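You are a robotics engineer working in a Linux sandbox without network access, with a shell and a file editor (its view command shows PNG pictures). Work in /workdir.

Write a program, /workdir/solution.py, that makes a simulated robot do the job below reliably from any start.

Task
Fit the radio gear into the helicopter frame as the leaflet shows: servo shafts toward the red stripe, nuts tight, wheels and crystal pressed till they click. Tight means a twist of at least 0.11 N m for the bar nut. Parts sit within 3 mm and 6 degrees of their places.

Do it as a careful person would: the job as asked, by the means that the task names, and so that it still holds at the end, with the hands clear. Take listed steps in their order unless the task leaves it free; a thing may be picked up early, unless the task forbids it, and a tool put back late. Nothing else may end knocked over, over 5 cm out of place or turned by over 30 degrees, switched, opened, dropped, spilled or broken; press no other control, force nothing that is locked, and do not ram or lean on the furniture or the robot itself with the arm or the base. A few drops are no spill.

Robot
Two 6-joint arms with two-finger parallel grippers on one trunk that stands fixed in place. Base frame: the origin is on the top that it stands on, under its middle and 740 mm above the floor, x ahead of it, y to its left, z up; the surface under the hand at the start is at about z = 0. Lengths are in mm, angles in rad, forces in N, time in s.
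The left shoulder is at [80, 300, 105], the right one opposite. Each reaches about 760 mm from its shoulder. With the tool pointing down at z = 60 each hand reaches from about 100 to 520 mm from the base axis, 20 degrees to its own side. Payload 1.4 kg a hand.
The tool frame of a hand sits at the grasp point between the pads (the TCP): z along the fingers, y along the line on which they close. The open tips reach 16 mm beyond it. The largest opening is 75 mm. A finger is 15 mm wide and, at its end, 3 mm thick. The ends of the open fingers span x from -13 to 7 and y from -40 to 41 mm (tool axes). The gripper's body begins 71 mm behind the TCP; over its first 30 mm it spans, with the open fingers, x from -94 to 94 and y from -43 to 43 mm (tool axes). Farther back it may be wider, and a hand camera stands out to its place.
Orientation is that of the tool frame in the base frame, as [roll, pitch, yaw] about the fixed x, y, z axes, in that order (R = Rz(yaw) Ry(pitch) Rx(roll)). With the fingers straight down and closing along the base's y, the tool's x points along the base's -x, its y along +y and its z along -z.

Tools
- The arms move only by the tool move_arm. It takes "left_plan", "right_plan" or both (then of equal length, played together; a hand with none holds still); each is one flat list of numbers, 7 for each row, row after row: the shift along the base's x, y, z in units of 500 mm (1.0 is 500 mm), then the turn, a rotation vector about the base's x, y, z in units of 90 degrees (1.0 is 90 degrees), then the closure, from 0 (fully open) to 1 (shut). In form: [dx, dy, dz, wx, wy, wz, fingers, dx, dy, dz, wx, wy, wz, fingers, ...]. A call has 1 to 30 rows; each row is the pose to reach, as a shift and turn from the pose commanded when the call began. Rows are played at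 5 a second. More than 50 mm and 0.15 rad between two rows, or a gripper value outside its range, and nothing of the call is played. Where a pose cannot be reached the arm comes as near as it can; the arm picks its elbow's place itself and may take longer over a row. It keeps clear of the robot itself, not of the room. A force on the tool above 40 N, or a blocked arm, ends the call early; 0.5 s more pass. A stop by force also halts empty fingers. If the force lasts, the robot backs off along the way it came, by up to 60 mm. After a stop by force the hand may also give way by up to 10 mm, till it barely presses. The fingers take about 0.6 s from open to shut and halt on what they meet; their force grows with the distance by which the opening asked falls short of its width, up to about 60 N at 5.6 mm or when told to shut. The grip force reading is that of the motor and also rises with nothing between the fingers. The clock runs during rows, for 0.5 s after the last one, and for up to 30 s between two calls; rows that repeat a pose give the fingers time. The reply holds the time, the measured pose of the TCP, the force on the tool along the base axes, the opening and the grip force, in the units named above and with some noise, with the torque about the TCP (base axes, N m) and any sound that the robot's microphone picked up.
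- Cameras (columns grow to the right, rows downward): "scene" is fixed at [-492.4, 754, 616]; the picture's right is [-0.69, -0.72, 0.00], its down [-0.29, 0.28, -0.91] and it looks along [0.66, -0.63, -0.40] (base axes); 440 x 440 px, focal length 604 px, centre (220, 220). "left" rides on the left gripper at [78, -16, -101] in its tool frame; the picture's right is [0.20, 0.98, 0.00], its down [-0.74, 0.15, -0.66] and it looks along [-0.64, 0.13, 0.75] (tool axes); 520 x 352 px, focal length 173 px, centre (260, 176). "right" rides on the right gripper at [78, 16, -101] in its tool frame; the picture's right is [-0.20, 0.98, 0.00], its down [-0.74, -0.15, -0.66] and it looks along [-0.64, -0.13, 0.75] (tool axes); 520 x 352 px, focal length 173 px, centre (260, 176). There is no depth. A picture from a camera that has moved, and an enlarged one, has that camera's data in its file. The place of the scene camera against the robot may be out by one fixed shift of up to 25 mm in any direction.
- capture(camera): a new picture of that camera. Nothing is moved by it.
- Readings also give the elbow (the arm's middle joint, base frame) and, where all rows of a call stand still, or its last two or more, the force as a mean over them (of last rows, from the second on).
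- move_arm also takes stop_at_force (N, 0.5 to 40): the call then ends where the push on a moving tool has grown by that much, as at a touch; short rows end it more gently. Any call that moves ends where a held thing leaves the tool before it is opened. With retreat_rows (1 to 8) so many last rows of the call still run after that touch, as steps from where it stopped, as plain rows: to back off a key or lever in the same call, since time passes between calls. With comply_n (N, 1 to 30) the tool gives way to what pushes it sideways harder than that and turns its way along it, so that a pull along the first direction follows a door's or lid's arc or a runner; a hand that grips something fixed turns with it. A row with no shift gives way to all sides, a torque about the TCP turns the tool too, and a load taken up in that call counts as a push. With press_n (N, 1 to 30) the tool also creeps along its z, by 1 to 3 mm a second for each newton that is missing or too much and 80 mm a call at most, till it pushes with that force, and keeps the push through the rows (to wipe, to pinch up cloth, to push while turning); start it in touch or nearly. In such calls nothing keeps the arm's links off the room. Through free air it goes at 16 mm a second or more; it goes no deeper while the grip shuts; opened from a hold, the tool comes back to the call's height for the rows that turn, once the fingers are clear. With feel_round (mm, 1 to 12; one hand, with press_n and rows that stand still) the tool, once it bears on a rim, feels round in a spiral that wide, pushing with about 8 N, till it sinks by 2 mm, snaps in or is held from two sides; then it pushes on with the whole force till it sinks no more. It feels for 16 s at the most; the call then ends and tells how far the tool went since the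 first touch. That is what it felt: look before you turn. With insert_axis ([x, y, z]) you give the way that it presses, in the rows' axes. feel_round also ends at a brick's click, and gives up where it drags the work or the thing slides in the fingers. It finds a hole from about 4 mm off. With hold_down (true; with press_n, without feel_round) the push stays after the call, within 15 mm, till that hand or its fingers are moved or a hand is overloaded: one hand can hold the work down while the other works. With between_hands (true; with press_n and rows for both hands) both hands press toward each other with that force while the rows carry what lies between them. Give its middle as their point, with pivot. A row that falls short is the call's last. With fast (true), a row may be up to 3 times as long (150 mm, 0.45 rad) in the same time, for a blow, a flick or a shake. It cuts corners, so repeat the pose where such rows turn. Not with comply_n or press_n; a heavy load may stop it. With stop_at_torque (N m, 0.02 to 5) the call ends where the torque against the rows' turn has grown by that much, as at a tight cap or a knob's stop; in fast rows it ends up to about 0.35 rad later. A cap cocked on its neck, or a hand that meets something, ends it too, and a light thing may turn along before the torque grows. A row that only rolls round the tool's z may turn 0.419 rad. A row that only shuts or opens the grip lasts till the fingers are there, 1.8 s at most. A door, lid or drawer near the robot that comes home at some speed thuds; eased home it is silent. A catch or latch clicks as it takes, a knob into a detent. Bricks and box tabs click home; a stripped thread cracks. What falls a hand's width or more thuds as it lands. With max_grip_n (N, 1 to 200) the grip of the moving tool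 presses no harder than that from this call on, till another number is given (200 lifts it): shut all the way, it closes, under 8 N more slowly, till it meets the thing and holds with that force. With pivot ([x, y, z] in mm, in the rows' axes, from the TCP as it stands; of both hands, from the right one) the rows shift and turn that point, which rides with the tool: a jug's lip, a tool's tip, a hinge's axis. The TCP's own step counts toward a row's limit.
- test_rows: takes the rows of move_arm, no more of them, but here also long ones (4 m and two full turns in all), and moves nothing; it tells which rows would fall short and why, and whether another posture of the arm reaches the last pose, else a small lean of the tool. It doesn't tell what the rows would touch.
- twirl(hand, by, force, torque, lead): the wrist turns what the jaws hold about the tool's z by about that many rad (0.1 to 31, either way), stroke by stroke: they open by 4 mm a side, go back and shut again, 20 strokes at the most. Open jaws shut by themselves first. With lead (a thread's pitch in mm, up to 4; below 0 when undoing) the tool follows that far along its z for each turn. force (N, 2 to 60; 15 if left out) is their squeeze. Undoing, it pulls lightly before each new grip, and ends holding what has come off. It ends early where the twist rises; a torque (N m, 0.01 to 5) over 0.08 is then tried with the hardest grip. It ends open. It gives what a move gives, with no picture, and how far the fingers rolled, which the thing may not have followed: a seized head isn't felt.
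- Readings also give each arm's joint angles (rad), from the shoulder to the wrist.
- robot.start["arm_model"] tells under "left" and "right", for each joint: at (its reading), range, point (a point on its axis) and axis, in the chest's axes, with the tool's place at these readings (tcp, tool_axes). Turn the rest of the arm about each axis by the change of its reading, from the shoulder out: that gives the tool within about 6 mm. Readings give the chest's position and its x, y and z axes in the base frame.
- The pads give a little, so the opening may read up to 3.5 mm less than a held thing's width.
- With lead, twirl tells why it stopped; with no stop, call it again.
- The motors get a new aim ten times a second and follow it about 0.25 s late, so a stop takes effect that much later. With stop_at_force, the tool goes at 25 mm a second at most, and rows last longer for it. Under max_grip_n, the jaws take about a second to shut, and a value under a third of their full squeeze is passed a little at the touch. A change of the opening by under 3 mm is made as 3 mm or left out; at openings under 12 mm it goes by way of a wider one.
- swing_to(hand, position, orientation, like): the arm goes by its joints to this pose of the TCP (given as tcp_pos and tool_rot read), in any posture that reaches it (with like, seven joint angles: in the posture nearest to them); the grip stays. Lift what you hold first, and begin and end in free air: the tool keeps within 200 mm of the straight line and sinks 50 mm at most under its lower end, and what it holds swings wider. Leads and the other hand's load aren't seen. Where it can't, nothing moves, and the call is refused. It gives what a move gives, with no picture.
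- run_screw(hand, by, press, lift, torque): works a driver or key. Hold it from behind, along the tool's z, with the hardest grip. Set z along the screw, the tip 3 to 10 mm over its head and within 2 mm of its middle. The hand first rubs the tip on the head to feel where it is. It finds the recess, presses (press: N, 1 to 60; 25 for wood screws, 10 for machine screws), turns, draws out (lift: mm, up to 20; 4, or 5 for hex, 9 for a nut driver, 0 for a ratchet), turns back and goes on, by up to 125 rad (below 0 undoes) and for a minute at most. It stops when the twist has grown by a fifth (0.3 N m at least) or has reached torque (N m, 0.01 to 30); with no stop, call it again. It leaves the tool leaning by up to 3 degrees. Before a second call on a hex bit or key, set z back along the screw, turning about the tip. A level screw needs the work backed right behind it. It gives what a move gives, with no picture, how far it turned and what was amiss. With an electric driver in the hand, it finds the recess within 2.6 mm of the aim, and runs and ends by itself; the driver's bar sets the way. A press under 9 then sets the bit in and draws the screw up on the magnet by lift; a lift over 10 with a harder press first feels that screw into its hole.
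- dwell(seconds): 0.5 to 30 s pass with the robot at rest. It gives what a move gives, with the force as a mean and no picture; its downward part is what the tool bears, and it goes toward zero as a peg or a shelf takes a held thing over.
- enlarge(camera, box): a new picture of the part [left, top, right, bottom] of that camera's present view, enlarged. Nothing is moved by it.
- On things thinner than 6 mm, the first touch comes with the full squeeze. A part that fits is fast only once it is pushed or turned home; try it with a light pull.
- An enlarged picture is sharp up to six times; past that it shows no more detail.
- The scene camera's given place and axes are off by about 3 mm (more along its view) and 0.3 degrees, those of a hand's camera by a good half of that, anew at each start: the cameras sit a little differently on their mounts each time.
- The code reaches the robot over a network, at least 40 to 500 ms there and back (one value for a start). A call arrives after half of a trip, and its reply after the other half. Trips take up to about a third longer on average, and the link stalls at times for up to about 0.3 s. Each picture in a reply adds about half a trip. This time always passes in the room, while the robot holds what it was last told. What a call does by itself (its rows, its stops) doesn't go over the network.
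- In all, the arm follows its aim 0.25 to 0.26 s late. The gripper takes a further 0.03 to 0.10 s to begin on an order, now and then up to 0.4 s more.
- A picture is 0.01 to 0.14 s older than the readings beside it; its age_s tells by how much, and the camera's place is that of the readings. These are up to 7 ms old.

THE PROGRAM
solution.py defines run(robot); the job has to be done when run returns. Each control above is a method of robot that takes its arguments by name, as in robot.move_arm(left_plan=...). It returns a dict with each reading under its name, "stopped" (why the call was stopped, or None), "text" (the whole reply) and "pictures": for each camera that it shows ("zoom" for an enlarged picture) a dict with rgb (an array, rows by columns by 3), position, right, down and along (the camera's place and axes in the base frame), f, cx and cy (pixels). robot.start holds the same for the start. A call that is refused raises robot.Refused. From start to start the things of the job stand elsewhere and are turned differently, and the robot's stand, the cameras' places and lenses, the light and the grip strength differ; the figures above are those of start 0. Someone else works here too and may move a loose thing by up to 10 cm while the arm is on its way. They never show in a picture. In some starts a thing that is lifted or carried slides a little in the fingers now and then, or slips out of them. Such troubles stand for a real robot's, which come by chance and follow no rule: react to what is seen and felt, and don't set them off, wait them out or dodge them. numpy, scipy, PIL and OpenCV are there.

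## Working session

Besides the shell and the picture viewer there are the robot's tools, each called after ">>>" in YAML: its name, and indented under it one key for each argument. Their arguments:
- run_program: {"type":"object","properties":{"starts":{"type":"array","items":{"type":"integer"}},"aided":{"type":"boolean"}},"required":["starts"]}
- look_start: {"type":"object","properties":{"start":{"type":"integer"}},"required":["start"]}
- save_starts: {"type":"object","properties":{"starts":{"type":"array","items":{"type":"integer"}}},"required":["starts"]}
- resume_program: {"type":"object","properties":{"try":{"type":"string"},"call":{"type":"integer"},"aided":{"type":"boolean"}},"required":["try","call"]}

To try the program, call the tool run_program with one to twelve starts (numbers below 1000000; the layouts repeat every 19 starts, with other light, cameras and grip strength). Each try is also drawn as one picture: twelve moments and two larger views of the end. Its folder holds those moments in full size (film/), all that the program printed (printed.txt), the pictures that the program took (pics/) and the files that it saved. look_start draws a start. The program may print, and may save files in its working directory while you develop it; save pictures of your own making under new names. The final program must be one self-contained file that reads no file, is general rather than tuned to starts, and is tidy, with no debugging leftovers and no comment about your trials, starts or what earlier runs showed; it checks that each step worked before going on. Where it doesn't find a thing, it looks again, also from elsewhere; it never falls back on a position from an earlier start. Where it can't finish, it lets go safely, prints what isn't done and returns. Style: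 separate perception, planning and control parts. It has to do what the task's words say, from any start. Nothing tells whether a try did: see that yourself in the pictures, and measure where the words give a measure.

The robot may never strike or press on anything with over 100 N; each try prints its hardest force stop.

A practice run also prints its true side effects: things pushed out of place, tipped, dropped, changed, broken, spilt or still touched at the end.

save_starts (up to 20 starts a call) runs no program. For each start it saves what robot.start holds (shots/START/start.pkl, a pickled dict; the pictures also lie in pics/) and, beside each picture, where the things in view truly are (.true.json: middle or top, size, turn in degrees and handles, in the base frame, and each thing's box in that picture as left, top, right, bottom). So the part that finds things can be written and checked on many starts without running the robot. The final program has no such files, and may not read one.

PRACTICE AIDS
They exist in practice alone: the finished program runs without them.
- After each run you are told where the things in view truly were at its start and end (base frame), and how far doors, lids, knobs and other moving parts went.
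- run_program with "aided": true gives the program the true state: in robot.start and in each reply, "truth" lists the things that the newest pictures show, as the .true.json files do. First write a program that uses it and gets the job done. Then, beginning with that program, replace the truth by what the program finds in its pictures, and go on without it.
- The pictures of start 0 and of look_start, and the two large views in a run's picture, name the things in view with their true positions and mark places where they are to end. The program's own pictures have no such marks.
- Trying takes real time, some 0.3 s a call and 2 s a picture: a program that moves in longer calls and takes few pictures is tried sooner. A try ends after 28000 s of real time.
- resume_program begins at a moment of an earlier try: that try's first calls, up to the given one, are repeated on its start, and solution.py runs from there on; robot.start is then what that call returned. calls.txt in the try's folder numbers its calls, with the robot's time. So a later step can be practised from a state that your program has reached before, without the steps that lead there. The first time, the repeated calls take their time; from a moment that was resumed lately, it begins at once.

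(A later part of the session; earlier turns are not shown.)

```bash
cd /workdir; cat src/a_head.py src/b_models.py src/c_shapes.py src/c_zparts.py
```

```text
"""Fit the radio gear into the helicopter frame.

The file has five parts: models (the arm, the hand and the things), perception (finding
them in pictures), planning (grasps and paths), control (driving the soft joints) and the
job itself.  Lengths are in mm and angles in rad; a pose is a 4 x 4 matrix.
"""
import itertools
import os
import re
from dataclasses import dataclass, field
from functools import cached_property, lru_cache, partial

os.environ.setdefault("OPENBLAS_NUM_THREADS", "1")

import cv2
import numpy as np
from scipy.optimize import least_squares, lsq_linear
from scipy.spatial import ConvexHull
from scipy.spatial.transform import Rotation

cv2.setNumThreads(1)

# ======================================================================================
# Geometry
# ======================================================================================

DEG = np.pi / 180
X, Y, Z = np.eye(3)
COMPASS = np.array([[np.cos(a), np.sin(a), 0] for a in np.arange(8) * np.pi / 4])
HANDS = ("right", "left")


def norm(v, **options):
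    return np.linalg.norm(v, axis=-1, **options)


def unit(v):
    return v / np.maximum(norm(v, keepdims=True), 1e-9)


def turn(vector):
    """Rotation matrices of rotation vectors."""
    vector = np.asarray(vector, float)
    return Rotation.from_rotvec(vector.reshape(-1, 3)).as_matrix().reshape(vector.shape + (3,))


def turn_of(matrix):
    """Rotation vectors of rotation matrices or poses."""
    matrix = matrix[..., :3, :3]
    return Rotation.from_matrix(matrix.reshape(-1, 3, 3)).as_rotvec().reshape(matrix.shape[:-1])


def pose(position=(0, 0, 0), rotation=np.eye(3)):
    position, rotation = np.asarray(position, float), np.asarray(rotation, float)
    out = np.zeros(np.broadcast_shapes(position.shape[:-1], rotation.shape[:-2]) + (4, 4))
    out[..., :3, :3], out[..., :3, 3], out[..., 3, 3] = rotation, position, 1
    return out


def inverse(frame):
    back = np.swapaxes(frame[..., :3, :3], -1, -2)
    return pose(-(back @ frame[..., :3, 3:])[..., 0], back)


def carry(frame, points):
    """Points given in a frame (or in each of many), as seen from outside it."""
    points = np.asarray(points)
    if points.ndim == 1:
        return frame[..., :3, :3] @ points + frame[..., :3, 3]
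    return points @ np.swapaxes(frame[..., :3, :3], -1, -2) + frame[..., None, :3, 3]


def shifted(frame, by):
    return pose(frame[..., :3, 3] + by, frame[..., :3, :3])


def nudged(frame, step):
    """A pose moved by step[:3] and turned about its own origin by step[3:]."""
    return pose(frame[..., :3, 3] + step[..., :3], turn(step[..., 3:]) @ frame[..., :3, :3])


def step_between(start, end):
    """The step that nudges start onto end."""
    return np.concatenate([end[..., :3, 3] - start[..., :3, 3], turn_of(end @ inverse(start))], -1)


def angle_between(a, b):
    return np.arccos(np.clip((unit(a) * unit(b)).sum(-1), -1, 1))


def swing(a, b):
    """The smallest rotation that takes direction a to direction b."""
    return turn(unit(np.cross(a, b)) * angle_between(a, b)[..., None])


def other(hand):
    return HANDS[hand == "right"]


def side(hand):
    return 1 if hand == "left" else -1


# ======================================================================================
# Models: the arm
# ======================================================================================

LINKS = np.array([[0, 0, 0], [20, 0, 0], [0, 0, 264], [-60, 0, 245], [0, 0, 74], [0, 0, 0.]])
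JOINT_AXES = np.array([Z, Y, Y, Y, X, Z])
WRIST_TO_TOOL = np.array([44, 0, 166.3])
JOINT_LOW = np.array([-2.58, -1.535, 0.035, -1.535, -1.535, -2.059])
JOINT_HIGH = np.array([2.58, 2.059, 3.054, 1.535, 1.535, 2.059])
SHOULDER_JOINT = np.eye(6)[1]
FULL_OPENING = 75.0
DOWN = np.diag([-1.0, 1, -1])
PAD = np.array([0, 0, 11.0])
TIP = np.array([1.0, 0, 16])


def shoulder(hand):
    return np.array([60.0, 300 * side(hand), 105])


def chain(hand, joints):
    """The tool's pose and each joint's point and axis, for one or many postures."""
    joints = np.asarray(joints, float)
    place, axes = shoulder(hand), np.broadcast_to(np.eye(3), joints.shape[:-1] + (3, 3))
    turns = turn(joints[..., None] * JOINT_AXES)
    points, directions = [], []
    for j in range(6):
        place = place + axes @ LINKS[j]
        axes = axes @ turns[..., j, :, :]
        points.append(place)
        directions.append(axes @ JOINT_AXES[j])
    return pose(place + axes @ WRIST_TO_TOOL, axes), np.stack(points, -2), np.stack(directions, -2)


def tool_pose(hand, joints):
    return chain(hand, joints)[0]


def jacobian(hand, joints, point):
    """Shift of a point that rides with the tool, and the tool's turn, for each joint."""
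    _, points, axes = chain(hand, joints)
    return np.vstack([np.cross(axes, point - points).T, axes.T])


def joints_for(hand, tool, stretch=False):
    """Joint angles for one or many tool poses; beyond the arm's length NaN, or the stretched arm's."""
    wrist = carry(tool, -WRIST_TO_TOOL) - shoulder(hand)
    swivel = np.arctan2(wrist[..., 1], wrist[..., 0])
    axes = turn(-swivel[..., None] * Z) @ tool[..., :3, :3]
    pitch = np.arctan2(axes[..., 0, 2], axes[..., 2, 2]) % (2 * np.pi)
    out = norm(wrist[..., :2]) - LINKS[1, 0] - LINKS[4, 2] * np.sin(pitch)
    up = wrist[..., 2] - LINKS[4, 2] * np.cos(pitch)
    upper, fore = norm(LINKS[2]), norm(LINKS[3])
    cosine = (out ** 2 + up ** 2 - upper ** 2 - fore ** 2) / (2 * upper * fore)
    bend = np.arccos(np.where(np.abs(cosine) < 1, cosine, np.sign(cosine) if stretch else np.nan))
    lift = np.arctan2(out, up) - np.arctan2(fore * np.sin(bend), upper + fore * np.cos(bend))
    elbow = bend - np.arctan2(LINKS[3, 0], LINKS[3, 2])
    return np.stack([swivel, lift, elbow, pitch - lift - elbow,
                     -np.arcsin(np.clip(axes[..., 1, 2], -1, 1)),
                     np.arctan2(axes[..., 1, 0], axes[..., 1, 1])], -1)


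def weight_torque(hand, joints):
    """The torque (N m) that the arm's own weight puts on each joint."""
    tool, points, axes = chain(hand, joints)
    masses = ((points[1:3].mean(0), 1.5, 2), (points[2:4].mean(0), 1.0, 3),
              (points[4], 0.8, 4), (carry(tool, [-34, 0, -86.]), 0.8, 6))
    torque = np.zeros(6)
    for centre, mass, count in masses:
        moments = np.cross(centre - points[:count], -9.8e-3 * mass * Z)
        torque[:count] += (axes[:count] * moments).sum(1)
    return torque


# ======================================================================================
# Models: colours and shapes
# ======================================================================================

# Each material as blobs (mean, spread) in log brightness, log red/green and log green/blue,
# taken relative to the mat.
COLOURS = {
    "mat": [((-0.15, 0, 0), (0.3, 0.009, 0.009)), ((-0.6, 0, 0), (0.3, 0.016, 0.016))],
    "wood": [((-0.35, 0.21, 0.29), (0.25, 0.022, 0.033)), ((-0.9, 0.24, 0.32), (0.35, 0.03, 0.05))],
    "ply": [((0.05, 0.15, 0.28), (0.2, 0.03, 0.05)), ((-0.5, 0.2, 0.38), (0.35, 0.03, 0.05)),
            ((0.25, 0.04, 0.22), (0.12, 0.05, 0.05))],
    "black": [((-1.3, 0.04, 0.02), (0.4, 0.028, 0.028)), ((-0.5, 0.038, 0.015), (0.3, 0.014, 0.014))],
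    "white": [((0.18, 0.05, 0.07), (0.16, 0.013, 0.016)), ((0.25, 0.02, 0.02), (0.12, 0.03, 0.03)),
              ((-0.45, 0.07, 0.1), (0.35, 0.025, 0.03))],
    "silver": [((-0.2, 0.025, 0.012), (0.38, 0.017, 0.017)), ((-0.55, 0.08, 0.08), (0.3, 0.03, 0.04)),
               ((0.3, 0.02, 0.02), (0.12, 0.02, 0.02))],
    "brass": [((-0.7, 0.19, 0.6), (0.4, 0.04, 0.08)), ((0.1, 0.13, 0.52), (0.25, 0.05, 0.11)),
              ((-1.1, 0.35, 0.78), (0.3, 0.06, 0.1)), ((0.35, 0.03, 0.22), (0.12, 0.04, 0.12))],
    "blue": [((-0.65, -0.45, -0.5), (0.42, 0.11, 0.07)), ((-0.05, -0.15, -0.3), (0.22, 0.07, 0.09))],
    "green": [((-0.8, -0.5, 0.52), (0.55, 0.12, 0.13)), ((-0.6, -0.25, 0.25), (0.6, 0.08, 0.08))],
    "red": [((-0.7, 0.8, 0.09), (0.5, 0.2, 0.05)), ((-0.15, 0.5, 0.05), (0.2, 0.13, 0.035))],
    "orange": [((-0.4, 0.53, 0.7), (0.35, 0.07, 0.16)), ((0, 0.35, 0.36), (0.2, 0.07, 0.09)),
               ((0.15, 0.15, 0.3), (0.12, 0.07, 0.08)), ((-1.7, 0.38, 0.34), (0.22, 0.06, 0.08))],
}
MATERIAL = {name: index for index, name in enumerate(COLOURS)}
MAT_TOP = 12.0


@dataclass
class Solid:
    """A convex piece of a shape: its corners, material and the radius of its edges."""
    corners: np.ndarray
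    material: str
    rounding: float = 0.0
    radius: float = 0.0
    printed: bool = False
    traced: bool = True

    @cached_property
    def planes(self):
        planes = ConvexHull(self.corners).equations
        return planes[np.unique(planes.round(4) + 0.0, axis=0, return_index=True)[1]]

    def edges(self, spacing):
        """Rows of point, tangent, the normals of the two faces, and rounding radius."""
        rows = []
        if self.radius:
            middle = self.corners.mean(0) * [1, 1, 0]
            low, high = self.corners[:, 2].min(), self.corners[:, 2].max()
            count = max(4, int(2 * np.pi * self.radius / spacing))
            for a in np.arange(count) * 2 * np.pi / count:
                out = np.array([np.cos(a), np.sin(a), 0])
                for height, cap in ((high, Z), (low, -Z))[:1 if self.printed else 2]:
                    rim = middle + out * self.radius + height * Z
                    rows.append([*rim, *np.cross(Z, out), *cap, *out, self.rounding])
            for height in np.arange(low + spacing / 2, high, spacing):
                for way in (Z, -Z):
                    rows.append([*(middle + height * Z), *way, 0, 0, 0, 0, 0, 0, self.radius])
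            return rows
        on = np.abs(self.corners @ self.planes[:, :3].T + self.planes[:, 3]) < 1e-3
        for a, b in itertools.combinations(np.argsort(-self.planes[:, 2]), 2):
            ends = self.corners[on[:, a] & on[:, b]]
            if len(ends) != 2 or self.printed and self.planes[a, 2] < 0.9:
                continue
            length = norm(ends[1] - ends[0]) - 2 * self.rounding
            count, along = round(length / spacing), unit(ends[1] - ends[0])
            for k in range(count):
                point = ends.mean(0) + along * length * ((k + 0.5) / count - 0.5)
                rows.append([*point, *along, *self.planes[a, :3], *self.planes[b, :3], self.rounding])
        return rows


def block(xs, ys, zs, material, rounding=0.0, **options):
    """A box; a single number for xs or ys is a width about the middle."""
    xs, ys = [(-v / 2, v / 2) if np.isscalar(v) else v for v in (xs, ys)]
    return Solid(np.array(list(itertools.product(xs, ys, zs)), float), material, rounding, **options)


def drum(x, y, diameter, zs, material, rounding=0.0, **options):
    angles = np.arange(16) * np.pi / 8
    corners = [(x + 0.505 * diameter * np.cos(a), y + 0.505 * diameter * np.sin(a), z)
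               for a in angles for z in zs]
    return Solid(np.array(corners), material, rounding, diameter / 2, **options)


def can(length, width, chamfer, zs, material):
    """A box with its upright edges cut off."""
    section = [(length / 2, width / 2 - chamfer), (length / 2 - chamfer, width / 2)]
    return Solid(np.array([(a * x, b * y, z) for x, y in section for a in (-1, 1) for b in (-1, 1) for z in zs]), material)


def label(xs, ys, z, material):
    return block(xs, ys, (z, z + 0.1), material, printed=True)


def dot(x, y, diameter, z, material):
    return drum(x, y, diameter, (z, z + 0.1), material, printed=True)


class Shape:
    """A union of convex solids, with points sampled along its edges and over its skin.

    A material that mirrors its surroundings counts for little in judging a fit.
    """

    def __init__(self, solids, spacing=2.0, mirror=None):
        self.trust = np.array([0.25 if name == mirror else 1 for name in COLOURS])
        self.solids, self.spacing = solids, spacing
        self.planes = np.vstack([s.planes for s in solids])
        self.owner = np.repeat(np.arange(len(solids)), [len(s.planes) for s in solids])
        self.first = np.searchsorted(self.owner, np.arange(len(solids)))
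        self.materials = np.array([MATERIAL[s.material] for s in solids])
        self.printed = np.array([s.printed for s in solids])
        self.centres = np.array([s.corners.mean(0) for s in solids])
        self.radii = np.array([norm(s.corners - c).max() for s, c in zip(solids, self.centres)])
        self.corners = np.vstack([s.corners for s in solids if not s.printed])
        self.low, self.high = self.corners.min(0), self.corners.max(0)
        self.middle = (self.low + self.high) / 2
        self.radius = norm(self.corners - self.middle).max()

    @cached_property
    def edges(self):
        rows = np.array([row + [k] for k, solid in enumerate(self.solids) if solid.traced
                         for row in solid.edges(self.spacing)])
        owner, aside = rows[:, 13].astype(int), 0.05 * (rows[:, 6:9] - rows[:, 9:12])
        alike = (self.materials[:, None] == self.materials[owner]) & (np.arange(len(self.solids))[:, None] != owner)
        inside = np.minimum(self.distances(rows[:, :3] + aside), self.distances(rows[:, :3] - aside)) < 0
        return rows[~(inside & alike).any(0)]

    def distances(self, points):
        """How far each point lies outside each solid (a lower bound; negative inside)."""
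        return np.maximum.reduceat(self.planes[:, :3] @ points.T + self.planes[:, 3:], self.first)

    @cached_property
    def skin(self):
        """Points spread over the outer surface, their normals (scaled by area) and materials."""
        rng = np.random.default_rng(0)
        faces = [(s.corners[corner], plane[:3], k) for k, s in enumerate(self.solids) if not s.printed
                 for hull in [ConvexHull(s.corners)] for corner, plane in zip(hull.simplices, hull.equations)]
        corners, normals, owners = map(np.array, zip(*faces))
        areas = norm(np.cross(corners[:, 1] - corners[:, 0], corners[:, 2] - corners[:, 0])) / 2
        chosen = rng.choice(len(areas), 6000, p=areas / areas.sum())
        points = np.einsum("nk,nkj->nj", rng.dirichlet([1, 1, 1], len(chosen)), corners[chosen])
        covered = self.distances(points + 0.05 * normals[chosen]) < 0
        free = ~covered[~self.printed].any(0)
        top = np.where(covered.any(0), len(covered) - 1 - covered[::-1].argmax(0), owners[chosen])
        points, normals, top = points[free], normals[chosen][free], top[free]
        count = 600 if self.radius > 100 else 220
        keep, gaps = [], np.full(len(points), np.inf)
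        for _ in range(count):
            keep.append(gaps.argmax())
            gaps = np.minimum(gaps, norm(points - points[keep[-1]]))
        return points[keep], normals[keep] * areas.sum() * free.mean() / count, self.materials[top[keep]]

    @cached_property
    def area(self):
        """The mean area of the outline."""
        return norm(self.skin[1]).sum() / 4


@dataclass(eq=False)
class Body:
    """A shape at a pose."""
    shape: Shape
    pose: np.ndarray


# ======================================================================================
# Models: the hand, the helicopter frame and the parts
# ======================================================================================

# Sections through a finger: z, the x of its two edges, the y of its inner face and of its back.
FINGER = np.array([[14.4, 5.8, -6.1, -0.12, 2.86], [-12.3, 5.7, -30, 0.75, 7.64], [-56, 6, -66, 3.5, 25.7]])


@lru_cache(8)
def hand_shape(opening):
    """The hand as its own camera sees it."""
    rings = [np.array([(front, inner, z), (front, back, z), (rear, inner, z), (rear, inner + 2, z)])
             + opening / 2 * Y for z, front, rear, inner, back in FINGER]
    fingers = [Solid(np.vstack(rings[k:k + 2]) * [1, way, 1], "black") for way in (1, -1) for k in (0, 1)]
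    palm = block((-100, 9), max(opening + 60, 100), (-150, -52), "black", traced=False)
    return Shape(fingers + [palm], 1.5)


HAND_BODY = Shape([block((-98, 8), 88, (-92, -53), "black"), drum(-44, 0, 66, (-215, -90), "black"),
                   block((-44, 97), 56, (-128, -97), "black")])
LIMBS = [Shape([drum(0, 0, width, (-45, length + 45), "black")]) for width, length in ((100, 264), (110, 252), (80, 74))]
ARM_FOOT = Shape([drum(0, 0, 110, (-105, 30), "black"), block(90, 210, (-105, -95), "black")])
TRUNK = Shape([drum(0, 0, 120, (0, 45), "black"), drum(-5, 0, 70, (0, 600), "black")])


def arm_bodies(hand, joints):
    points = chain(hand, joints)[1]
    return [Body(ARM_FOOT, pose(points[0]))] + [Body(limb, pose(a, swing(Z, b - a)))
                                                for limb, a, b in zip(LIMBS, points[1:], points[2:])]


# The world's axes are those of the helicopter frame: x toward the red stripe, z up from the table.
DECK, TRAY, RIM, STUD_TOP = 52.0, 26.1, 33.9, 78.0
SLOTS = [(0, y) for y in (0, -40, -80, -120)]
STUDS = [(27.5, -60), (-27.5, -60)]
POCKETS = {"receiver": (29, 64, 47.5, 33.5), "gyro": (-29, 64, 41.5, 41.5), "battery": (0, 122, 57.5, 30.5)}
MAT = ((-219, 79), (-290, 290))


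def frame_shape():
    sheet = (DECK - 0.1, DECK)
    cuts = [-144.8] + [y + way * 10.5 for _, y in SLOTS[::-1] for way in (-1, 1)] + [25]
    solids = [block(124, 300, (MAT_TOP, 19), "black", traced=False),
              block(88, (-144, 24), (19, DECK - 3), "black", traced=False),
              block(115.6, (26.2, 145.9), (23, TRAY), "ply")]
    solids += [block(41, cuts[k:k + 2], sheet, "ply") for k in range(0, len(cuts), 2)]
    solids += [drum(x, y, 5, (DECK, STUD_TOP), "silver", 1.2) for x, y in STUDS]
    for way in (-1, 1):
        solids += [block((way * 20.5, way * 44.9), (-144.8, 25), sheet, "ply"),
                   block((way * 30, way * 34), (-136, 16), (DECK, DECK + 2.5), "ply", traced=False)]
        for x, y, length, width in POCKETS.values():
            a, b, wall = length / 2, width / 2, 4
            solids += [block((x + way * a, x + way * (a + wall)), (y - b - wall, y + b + wall), (TRAY, RIM), "black"),
                       block((x - a, x + a), (y + way * b, y + way * (b + wall)), (TRAY, RIM), "black")]
    return Shape(solids + [label((37, 44), (-130, 10), DECK, "red")], 4)


FRAME = frame_shape()
GROUND = Shape([block(*MAT, (MAT_TOP - 1, MAT_TOP), "mat"), block(*MAT, (0, MAT_TOP - 1), "wood"),
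                block(3000, 3000, (-10, -0.5), "wood", traced=False)])
HOLDER = Shape([block((-129, -111), (118, 142), (MAT_TOP, 20), "white", 1)])
LEAFLET = Shape([Solid(np.array([(x, y, z) for x, z in ((105, 0), (290, 0), (275, 268)) for y in (-215, 215.)]), "white")], 10)

SHAFT = 9.1
WHEEL_DOTS = carry(pose(rotation=turn(np.arange(12)[:, None] * np.pi / 6 * Z)), [8.8, 0, 9])
SERVO = Shape([block(40, 20, (0, 36), "black", 1), block(54.3, 18.2, (26, 28.5), "black", 0.4),
               drum(SHAFT, 0, 15.5, (36, 38.5), "black"), drum(SHAFT, 0, 5.8, (38.5, 44), "white", 2.8),
               label((-17.9, -1.5), 15.4, 36, "white")])
BAR = Shape([block(12, 152, (0, 7), "blue", 0.5), drum(0, 0, 16, (0, 16), "blue", 0.5),
             dot(0, 0, 6.4, 16, "black")])
NUT = Shape([drum(0, 0, 17.7, (0, 11.2), "brass", 0.7), dot(0, 0, 6.8, 11.2, "black")], 1.2)
WHEEL = Shape([drum(0, 0, 23, (4, 9), "white", 0.3), drum(0, 0, 10, (0, 4), "white"), dot(0, 0, 4.6, 9, "silver")]
              + [dot(x, y, 1.4, z, "black") for x, y, z in WHEEL_DOTS], 1.2)
RECEIVER = Shape([block(46, 32, (0, 22), "red", 1.2), label((-19.3, -8.3), 27.8, 22, "white"),
                  label(6.7, 12.7, 22, "black")]
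                 + [label((11, 19), (y - 1.35, y + 1.35), 22, "black") for y in range(-12, 13, 4)])
GYRO = Shape([block(40, 40, (0, 34), "silver", 2), label(13.9, 29.8, 34, "black")])
BATTERY = Shape([block(56, 29, (0, 29), "green", 2), label(24.2, 22.2, 29, "white")])
CRYSTAL = Shape([can(6, 12, 1.5, (0, 12), "silver"), block(6, 12, (12, 21), "orange", 0.6)], 1, mirror="silver")


@dataclass(eq=False)
class Kind:
    """A kind of part: its shape, its telling patch of colour, and which of its directions can point up."""
    name: str
    shape: Shape
    count: int
    colours: tuple
    patch: float
    rests: list
    symmetry: int = 1
    clicks: bool = False

    @property
    def twins(self):
        """The turns of the part that make no difference."""
        return pose(rotation=turn(np.arange(self.symmetry)[:, None] * 2 * np.pi / self.symmetry * Z))

    def nearest(self, frame, like):
        """Of the poses that are as good as this one, the one that is turned most like another."""
        if self.symmetry > 2:
            return pose(frame[:3, 3], swing(like[:3, 2], frame[:3, 2] + 1e-6 * like[:3, 0]) @ like[:3, :3])
        poses = frame @ self.twins
        return poses[norm(step_between(poses, like)[:, 3:]).argmin()]

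    def difference(self, a, b):
        """How far (mm) the part's surface moves between two poses."""
        middle = pose(self.shape.middle)
        step = step_between(self.nearest(a, b) @ middle, b @ middle)
        return norm(step[:3]) + norm(step[3:]) * self.shape.radius


BOX_RESTS = [Z, Y, -Y, X, -X, -Z]
KINDS = {kind.name: kind for kind in (
    Kind("bar", BAR, 2, ("blue",), 18, [Z, X], 2),
    Kind("receiver", RECEIVER, 1, ("red",), 36, BOX_RESTS),
    Kind("battery", BATTERY, 1, ("green",), 38, BOX_RESTS, 2),
    Kind("servo", SERVO, 4, ("black",), 34, [Z, Y, -Y]),
    Kind("gyro", GYRO, 1, ("silver", "black"), 38, BOX_RESTS, 2),
    Kind("wheel", WHEEL, 4, ("white",), 20, [Z, -Z, unit(X + 1.55 * Z)], 24, clicks=True),
    Kind("nut", NUT, 2, ("brass",), 18, [Z, X], 24),
    Kind("crystal", CRYSTAL, 1, ("orange",), 11, [unit(X + 0.04 * Z), Z, Y, -Z], 2, clicks=True))}


def tolerance(across, up, tilt, yaw):
    return np.array([across, across, up, tilt * DEG, tilt * DEG, yaw * DEG])


@dataclass(eq=False)
class Seat:
    """A part's place: how far it slides in, how well it must be lined up, and how far it first stands proud."""
    kind: Kind
    pose: np.ndarray
    depth: float
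    allowed: np.ndarray
    proud: float = 0.0

    def holds(self, frame, proud=0.0):
        """Whether a part at this pose is in the seat, or at most so much above it."""
        step = step_between(self.kind.nearest(self.pose, frame), frame)
        return norm(step[:2]) < 2.2 and -2 < step[2] < 1.5 + proud and norm(step[3:]) < (9 if proud else 5) * DEG


# In the leaflet's order.  The crystal's place is in the receiver.
CRYSTAL_SOCKET = pose(17.4 * Z)
THREAD_PITCH = 0.8
SEATS = [
    *(Seat(KINDS["servo"], pose((x, y, 26)), 26, tolerance(0.35, 1.2, 1, 0.6)) for x, y in SLOTS),
    *(Seat(KINDS["bar"], pose((x, y, 54.5)), 23.5, tolerance(0.5, 1.2, 1, 0.5)) for x, y in STUDS),
    *(Seat(KINDS["nut"], pose((x, y, 70.3)), 7.7, tolerance(0.6, 1.2, 3, 30), 5) for x, y in STUDS),
    *(Seat(KINDS["wheel"], pose((x + SHAFT, y, 65.5)), 4.5, tolerance(0.5, 1.2, 2, 30), 1.5) for x, y in SLOTS),
    *(Seat(KINDS[name], pose((x, y, TRAY)), RIM - TRAY, tolerance(0.4, 1.2, 1.2, 0.7))
      for name, (x, y, _, _) in POCKETS.items()),
    Seat(KINDS["crystal"], pose((*POCKETS["receiver"][:2], TRAY)) @ CRYSTAL_SOCKET, 4.6, tolerance(0.35, 1.2, 2, 2), 1.5)]


@dataclass(eq=False)
class Part(Body):
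    """A part that has been seen; seat is where it has been fitted, fast whether it has clicked or is tight."""
    kind: Kind = None
    seat: Seat = None
    fast: bool = False

    @property
    def middle(self):
        return carry(self.pose, self.shape.middle)


class Relief:
    """The height of things over the table, on a grid of one millimetre."""
    CORNER, SIZE = np.array([-560, -760]), (860, 1400)

    def __init__(self, bodies, over=None):
        self.heights = np.zeros(self.SIZE, np.float32) if over is None else over.heights.copy()
        for body in bodies:
            for solid in body.shape.solids:
                if not solid.printed:
                    self.add(solid, body.pose)

    def add(self, solid, frame):
        corners = carry(frame, solid.corners)
        if corners[:, 2].max() <= 0:
            return
        (x0, x1), (y0, y1) = [(index.min(), index.max() + 1) for index in self.cells(corners)]
        planes = solid.planes @ inverse(frame)
        grid = np.stack(np.mgrid[x0:x1, y0:y1], -1) + self.CORNER
        slope = np.where(np.abs(planes[:, 2]) < 1e-4, 1e-4, planes[:, 2])
        level = -(grid @ planes[:, :2].T + planes[:, 3]) / slope
        top, bottom = level[..., slope > 0].min(-1), level[..., slope < 0].max(-1)
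        patch = self.heights[x0:x1, y0:y1]
        np.maximum(patch, np.where(top >= bottom, top, 0), out=patch)

    def cells(self, points):
        return tuple(np.clip((points[..., k] + (0.5 - self.CORNER[k])).astype(np.intp), 0, self.SIZE[k] - 1)
                     for k in (0, 1))

    def under(self, points):
        return self.heights[self.cells(points)]

    def settle(self, shape, poses):
        """The poses, raised or lowered till the shape just touches."""
        points = carry(poses, shape.skin[0])
        return shifted(poses, (self.under(points) - points[..., 2]).max(-1)[..., None] * Z)

    def wobble(self, shape, poses):
        """How far (mm) each pose is from resting: afloat, sunk in, or beyond its support."""
        points = carry(poses, shape.skin[0])
        gaps = points[..., 2] - self.under(points)
        lowest = gaps.min(-1)
        outward = (points - points.mean(-2, keepdims=True)) @ COMPASS.T
        support = (outward - 2 * (gaps - lowest[..., None])[..., None]).max(-2).min(-1)
        return np.maximum(np.abs(lowest) - 3, 0) + np.maximum(-support - 1, 0)
```

```bash
cd /workdir; cat src/d_fit.py src/e_calibration.py
```

```text
# ======================================================================================
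# Perception: pictures and colours
# ======================================================================================

GAMMA = 2.2
BLOOM = 0.17  # pixels by which a bright area spreads into a dark one
COLOUR_BINS = (38, 81, 81)
NEUTRAL_BIN = np.array([28, 40, 40], np.float32)
PLAIN_MAT = np.array([5.25, -0.03, -0.02], np.float32)
FINE_HUE = 0.05  # hues nearer to the mat's than this are binned finely


@lru_cache
def colour_table():
    """For each material and colour bin, how well (0 to 1) the colour suits the material."""
    light, *hues = [(np.arange(n) - middle) / 10 for n, middle in zip(COLOUR_BINS, NEUTRAL_BIN)]
    axes = [light] + [FINE_HUE * np.sinh(hue) for hue in hues]
    density = np.zeros((len(COLOURS),) + COLOUR_BINS, np.float32)
    for row, blobs in zip(density, COLOURS.values()):
        for mean, spread in blobs:
            a, b, c = [(((axis - m) / s) ** 2).astype(np.float32) for axis, m, s in zip(axes, mean, spread)]
            row += (1 + (a[:, None, None] + b[:, None] + c) / 6) ** -4 / np.prod(spread) ** 0.5
    density = density.reshape(len(COLOURS), -1)
    return density / (0.7 * density + 0.3 * density.sum(0) + 0.02)


class View:
    """A picture with the place of its camera and the bodies that may hide things in it."""

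    def __init__(self, picture, camera, mat_colour):
        self.rgb = np.ascontiguousarray(picture["rgb"], np.uint8)
        self.f = picture["f"]
        self.centre = np.array([picture["cx"], picture["cy"]]) - 0.5
        self.size = np.array(self.rgb.shape[1::-1])
        self.camera = camera
        self.mat_colour = mat_colour
        self.blockers = []

    @property
    def eye(self):
        return self.camera[:3, 3]

    def project(self, points):
        """Pixels and depths of points."""
        local = (points - self.eye) @ self.camera[:3, :3]
        depth = np.maximum(local[..., 2], 1e-3)
        return local[..., :2] / depth[..., None] * self.f + self.centre, depth

    def shows(self, pixels, margin=0):
        return ((pixels >= margin) & (pixels <= self.size - 1 - margin)).all(-1)

    def rays(self, pixels):
        flat = (np.asarray(pixels, float) - self.centre) / self.f
        return flat @ self.camera[:3, :2].T + self.camera[:3, 2]

    def on_level(self, pixels, height):
        rays = self.rays(pixels)
        return self.eye + rays * (height - self.eye[2]) / np.minimum(rays[..., 2:], -1e-6)

    def sample(self, pixels, blur=0):
        """The light (0 to 1) at an (n, m, 2) array of pixels, from the picture smoothed blur times."""
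        return cv2.remap(self.pyramid[blur], (pixels / 2 ** max(blur - 1, 0)).astype(np.float32), None,
                         cv2.INTER_LINEAR, borderMode=cv2.BORDER_REPLICATE) / np.float32(65535)

    @cached_property
    def pyramid(self):
        light = ((np.arange(256) / 255) ** GAMMA * 65535).astype(np.uint16)[self.rgb]
        levels = [cv2.GaussianBlur(light, (0, 0), 0.7), cv2.GaussianBlur(light, (0, 0), 1.3)]
        for _ in range(2):
            levels.append(cv2.pyrDown(levels[-1]))
        return levels

    def bins(self, features):
        burnt = np.clip((features[..., :1] - 5.52) / 0.06, 0, 1)
        relative = features - self.mat_colour - burnt * (PLAIN_MAT - self.mat_colour)
        relative[..., 1:] = np.arcsinh(relative[..., 1:] / FINE_HUE)
        index = np.rint(10 * relative + NEUTRAL_BIN).astype(np.int32)
        return np.ravel_multi_index(np.moveaxis(index, -1, 0), COLOUR_BINS, mode="clip").astype(np.int32)

    @cached_property
    def binned(self):
        return self.bins(colour_features(cv2.GaussianBlur(self.rgb, (0, 0), 0.7)))

    def suits(self, *materials):
        """A picture of how well each pixel suits one of the materials."""
        return np.max([colour_table()[MATERIAL[m]][self.binned] for m in materials], 0)


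def colour_features(rgb):
    logs = np.log(np.asarray(rgb, np.float32) + 12)
    return logs @ np.array([[0.3, 1, 0], [0.5, -1, 1], [0.2, 0, -1]], np.float32)


def cast(bodies, eye, targets, skip=None):
    """Cast rays from the eye through the targets.

    Gives where each first meets a body (1 at its target), the material there (-1 for none)
    and the body's index.  skip names, for each ray, a solid of the first body to pass through.
    """
    rays = targets - eye
    nearest, material, which = np.zeros(len(rays)), np.full(len(rays), -1), np.full(len(rays), -1)
    if not len(rays):
        return nearest, material, which
    axis = unit(unit(rays).mean(0))
    spread = np.arccos(np.clip((unit(rays) @ axis).min(), -1, 1))
    for index, body in enumerate(bodies):
        shape, axes = body.shape, body.pose[:3, :3]
        origin = (eye - body.pose[:3, 3]) @ axes
        offsets = shape.centres - origin
        away = np.sqrt((offsets ** 2).sum(1))
        off_axis = np.arccos(np.clip(offsets @ (axis @ axes) / away, -1, 1))
        near = (away < shape.radii) | (off_axis < spread + np.arcsin(np.minimum(shape.radii / away, 1)))
        if not near.any():
            continue
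        local = (rays @ axes).T.astype(np.float32)
        for k in np.flatnonzero(near):
            planes = shape.solids[k].planes
            outside = planes[:, :3] @ origin + planes[:, 3] + 1e-7
            if outside.max() < 0:
                continue
            closeness = (planes[:, :3] / -outside[:, None]).astype(np.float32) @ local
            entry = closeness[outside > 0].min(0)
            hit = (entry > closeness[outside < 0].max(0)) & (entry > nearest)
            if index == 0 and skip is not None:
                hit &= skip != k
            nearest[hit], material[hit], which[hit] = entry[hit], shape.materials[k], index
    return 1 / np.maximum(nearest, 1e-6), material, which


# ======================================================================================
# Perception: fitting a shape to pictures
# ======================================================================================

@dataclass
class Outline:
    """The edges of a shape that a view shows, in the shape's own axes."""
    points: np.ndarray
    tangents: np.ndarray
    outward: np.ndarray
    inner: np.ndarray
    outer: np.ndarray


def outline(body, view, others):
    """Sample the visible edges of a body, with the materials to be expected on either side."""
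    shape, edges = body.shape, body.shape.edges
    point, tangent, first, second = (edges[:, k:k + 3] for k in (0, 3, 6, 9))
    radius, owner = edges[:, 12:13], edges[:, 13].astype(int)
    sight = unit(carry(inverse(body.pose), view.eye) - point)
    facing = np.stack([(first * sight).sum(1), (second * sight).sum(1)])
    flank, printed = ~first.any(1), shape.printed[owner]
    across = unit(np.cross(tangent, sight))
    crease = (facing.min(0) > 0.12) & ~printed
    leading = np.where((facing[0] > facing[1])[:, None] | printed[:, None], second, first)
    across *= np.where(flank, 1, np.sign((across * leading).sum(1)))[:, None]
    bulge = np.where(crease[:, None], unit(first + second), across)
    seen = point + radius * (bulge - first - second)
    sharp = np.where(flank[:, None], seen, point)
    keep = np.where(printed, facing[0] > 0.15, flank | (facing.max(0) > 0.12))
    keep &= np.abs((tangent * sight).sum(1)) < 0.95
    keep &= view.shows(view.project(carry(body.pose, seen))[0], 3)
    keep = np.flatnonzero(keep)
    targets = carry(body.pose, sharp[keep] + 0.15 * across[keep])
    reach, behind, _ = cast([body, *others, *view.blockers], view.eye, targets, owner[keep])
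    gap = (reach - 1) * norm(targets - view.eye)
    inner = shape.materials[owner[keep]]
    fold = crease[keep] & (gap > 0.6)
    outer = np.where(fold, inner, behind)
    shown = (gap > -0.6) & (fold | (outer != inner) | (gap > 3)) & ~(fold & (inner == MATERIAL["black"]))
    keep = keep[shown]
    return Outline(seen[keep], tangent[keep], across[keep], inner[shown], outer[shown])


def measure_edges(edges, frame, view, slack):
    """Search across each edge for the colour step that belongs to it, within slack (mm).

    Gives the offsets in pixels, their weights, the strength (0 to 1) of the step found at
    the edge itself, and each offset's derivative by a shift of the edge.
    """
    points = carry(frame, edges.points)
    pixels, depth = view.project(points)
    along = unit(view.project(points + edges.tangents @ frame[:3, :3].T)[0] - pixels)
    outward = view.project(points + edges.outward @ frame[:3, :3].T)[0] - pixels
    normal = along[:, ::-1] * [1, -1]
    normal *= np.sign((normal * outward).sum(1))[:, None]
    sigma = max(slack * view.f / np.median(depth), 1.2)
    level = int(np.clip(np.round(np.log2(sigma / 2.5)), 0, 3))
    stride = 2.0 ** level
    half = int(np.ceil(2.2 * sigma / stride)) + 3
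    offsets = np.arange(-half, half + 1) * stride
    light = view.sample(pixels[:, None] + offsets[:, None] * normal[:, None], level)
    colours = 255 * light ** np.float32(1 / GAMMA)
    features = colour_features(colours)
    change = (colours[:, 3:-1] - colours[:, 1:-3]) / (colours[:, 4:] + colours[:, :-4] + 30)
    change = change @ np.array([[0.6, 2.5, 0], [1, -2.5, 2.5], [0.4, 0, -2.5]], np.float32)
    step = np.sqrt((change ** 2).sum(-1))
    bins, table = view.bins(features), colour_table()
    inner = table[edges.inner[:, None], bins]
    outer = np.where(edges.outer[:, None] < 0, 1 - inner, table[edges.outer[:, None], bins])
    agree = np.where((edges.inner == edges.outer)[:, None], inner[:, :-4] * inner[:, 4:] - 0.7,
                     0.65 * (inner[:, :-4] - inner[:, 4:]) + 0.35 * (outer[:, 4:] - outer[:, :-4]))
    strength = step ** 2 / (step ** 2 + 0.1 ** 2) * np.clip(0.45 + 0.75 * agree, 0.03, 1)
    sharp = np.sqrt(((light[:, 3:-1] - light[:, 1:-3]) ** 2).sum(-1))
    left, middle, right = sharp[:, :-2], sharp[:, 1:-1], sharp[:, 2:]
    peak = (middle >= left) & (middle > right)
    place = offsets[3:-3] + stride * 0.5 * (right - left) / np.maximum(2 * middle - left - right, 1e-7) * peak
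    place += BLOOM * np.tanh(features[:, 5:-1, 0] - features[:, 1:-5, 0])
    strength = strength[:, 1:-1] * peak
    near = np.exp(-0.5 * (place / sigma) ** 2)
    vote = strength ** 2 * near
    total = vote.sum(1) + 1e-9
    found = (vote * place).sum(1) / total
    doubt = (vote * (place - found[:, None]) ** 2).sum(1) / total
    weight = total / (total + 0.06) / (doubt + (0.45 * sigma) ** 2)
    flat = (pixels - view.centre) / view.f
    slope = np.c_[normal, -(normal * flat).sum(1)] @ view.camera[:3, :3].T * (view.f / depth)[:, None]
    return found, weight, (strength * near).max(1), slope


@dataclass
class Fit:
    """A fitted pose, the share of its edges that the pictures confirm, and its certainty."""
    pose: np.ndarray
    support: float
    count: int
    information: np.ndarray


def stiffness(shift, twist, axes=np.eye(3)):
    """The weight of a prior with these spreads along and about the given axes."""
    weights = 1 / np.concatenate([np.broadcast_to(shift, 3), np.broadcast_to(twist, 3)]) ** 2
    both = np.kron(np.eye(2), axes[:3, :3])
    return both @ np.diag(weights) @ both.T


def loosened(information, shift, twist):
    """A fit's certainty with some more doubt added."""
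    return np.linalg.inv(np.linalg.inv(information + 1e-6 * np.eye(6)) + np.linalg.inv(stiffness(shift, twist)))


def fit_edges(shape, start, views, others, prior, slack=2.0, anchor=None, pivot=None):
    """Refine a pose until the shape's edges lie on those in the views.

    The prior holds the pivot (a point of the shape) near where it is in the anchor pose.
    """
    pivot = pose(shape.middle if pivot is None else pivot)
    anchor = (start if anchor is None else anchor) @ pivot
    at, back = start @ pivot, inverse(pivot)
    slacks = [s for s in slack * 0.7 ** np.arange(12) if s > 0.25] + [0.2] * 3
    traced_at = None
    for slack in slacks:
        frame = at @ back
        if traced_at is None or (np.abs(step_between(traced_at, at)) > [1.5] * 3 + [0.06] * 3).any():
            outlines, traced_at = [outline(Body(shape, frame), v, others) for v in views], at
        information, pull, strengths, trust = np.zeros((6, 6)), np.zeros(6), [], []
        for edges, view in zip(outlines, views):
            if len(edges.points) > 3:
                found, weight, strength, slope = measure_edges(edges, frame, view, slack)
                rows = np.c_[slope, np.cross(carry(frame, edges.points) - at[:3, 3], slope)]
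                weight *= min(0.5, 60 / len(weight))
                information += rows.T @ (rows * weight[:, None])
                pull += rows.T @ (found * weight)
                alike = edges.inner == edges.outer
                faint = alike & (edges.inner == MATERIAL["black"])
                strengths += list(np.minimum(strength / np.where(alike, 0.3, 0.55), 1)[~faint])
                trust += list(shape.trust[edges.inner[~faint]])
        if not strengths:
            return Fit(frame, 0.0, 0, information)
        at = nudged(at, np.linalg.solve(information + prior, pull + prior @ step_between(at, anchor)))
    return Fit(at @ back, np.average(strengths, weights=trust), len(strengths), information)


# ======================================================================================
# Perception: where a hand truly is
# ======================================================================================

JOINT_STIFFNESS = np.array([80, 80, 80, 10, 10, 10.])
PLAY_TORQUE = 0.3


class Calibration:
    """Learns from pictures how an arm's readings relate to its true posture in the world.

    Each joint has an offset, play and flex, the camera sits a little off its mount, and the
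    arm stands somewhere beside the helicopter frame, which serves as the gauge.
    """
    MEAN = np.r_[[0, -0.005, 0, 0, 0, 0], np.full(6, -0.0027), -0.0007 * np.array([0, 1, 1, 3, 3, 3]), np.zeros(6)]
    SPREAD = np.r_[[0.001, 0.008, 0.008, 0.06, 0.06, 0.06], np.full(6, 0.0008),
                   0.0003 * np.array([1, 1, 1, 5, 5, 5]), [1.5] * 3, [0.003] * 3]
    BASE_SPREAD = np.array([100, 100, 6, 0.005, 0.005, 1])
    JOINT_NOISE = np.array([4, 4, 4, 8, 8, 8]) * 1e-4

    def __init__(self, hand, nominal_mount):
        self.hand, self.nominal_mount = hand, nominal_mount
        self.errors = self.MEAN.copy()
        self.base = np.eye(4)
        self.finger_fits, self.sightings = [], []

    @property
    def mount(self):
        return nudged(self.nominal_mount, self.errors[18:])

    def terms(self, joints, lag):
        """What multiplies each joint's offset, play and flex, given how far it trails its aim."""
        torque = JOINT_STIFFNESS * lag - weight_torque(self.hand, joints)
        return np.array([np.ones(6), np.tanh(torque / PLAY_TORQUE), torque])

    def correction(self, terms):
        """True joint angles less read ones."""
        return (terms * self.errors[:18].reshape(3, 6)).sum(-2)

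    def tool(self, joints):
        """The tool's pose in the world for true joint angles."""
        return self.base @ tool_pose(self.hand, joints)

    def joints(self, tool):
        """The true joint angles for a pose of the tool in the world."""
        return joints_for(self.hand, inverse(self.base) @ tool)

    def jacobian(self, joints, point):
        return np.kron(np.eye(2), self.base[:3, :3]) @ jacobian(self.hand, joints, carry(inverse(self.base), point))

    def add_fingers(self, mount, information):
        """Take in the camera's pose on the hand, as a picture of the fingers gives it."""
        self.finger_fits.append((step_between(self.nominal_mount, mount), loosened(information, 0.3, 0.001)))
        self.solve()

    def add_frame(self, joints, lag, camera, fit):
        """Take in a fit of the frame to views that had this camera pose and these readings."""
        seen = fit.pose @ pose(FRAME.middle)
        arm = self.jacobian(joints, seen[:3, 3]) * self.JOINT_NOISE
        blur = 4 * np.linalg.inv(fit.information + 1e-6 * np.eye(6)) + np.linalg.inv(stiffness(0.15, 0.002))
        self.sightings.append((joints, self.terms(joints, lag), inverse(camera) @ seen, np.linalg.inv(blur + arm @ arm.T)))
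        self.solve()

    def solve(self):
        foot = pose(shoulder(self.hand))
        for _ in range(4):
            weight = np.diag(np.r_[self.SPREAD, self.BASE_SPREAD] ** -2.0)
            pull = weight @ np.r_[self.MEAN - self.errors, (foot - self.base @ foot)[2, 3] * Z,
                                  np.cross(self.base[:3, 2], Z)]
            for offset, certainty in self.finger_fits:
                weight[18:24, 18:24] += certainty
                pull[18:24] += certainty @ (offset - self.errors[18:])
            if self.sightings:
                rows, miss, weights = self.mismatch()
                weight += np.einsum("nij,nkj->ik", rows @ weights, rows)
                pull += np.einsum("nij,nj->i", rows @ weights, miss)
            step = np.linalg.solve(weight, pull)
            self.errors += step[:24]
            self.base = nudged(self.base @ foot, step[24:]) @ inverse(foot)

    def mismatch(self):
        """For each sighting: how the unknowns move it, how far it is off, and its robust weight."""
        joints, terms, seen, weights = map(np.array, zip(*self.sightings))
        tool, points, axes = chain(self.hand, joints + self.correction(terms))
        tool, points, axes = self.base @ tool, carry(self.base, points), axes @ self.base[:3, :3].T
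        camera = tool @ self.mount
        seen = camera @ seen

        def turning(about, through):
            return np.concatenate([np.cross(about, seen[:, None, :3, 3] - through), about], -1)

        def free(directions, through):
            return np.concatenate([np.concatenate([directions, 0 * directions], -1), turning(directions, through)], 1)

        rows = np.concatenate([(turning(axes, points)[:, None] * terms[..., None]).reshape(-1, 18, 6),
                               free(np.swapaxes(tool[:, :3, :3], 1, 2), camera[:, None, :3, 3]),
                               free(np.tile(np.eye(3), (len(seen), 1, 1)), points[:, :1])], 1)
        miss = step_between(seen, pose(FRAME.middle))
        misfit = np.einsum("ni,nij,nj->n", miss, weights, miss)
        return rows, miss, weights / (1 + misfit / 30)[:, None, None] ** 0.7
```

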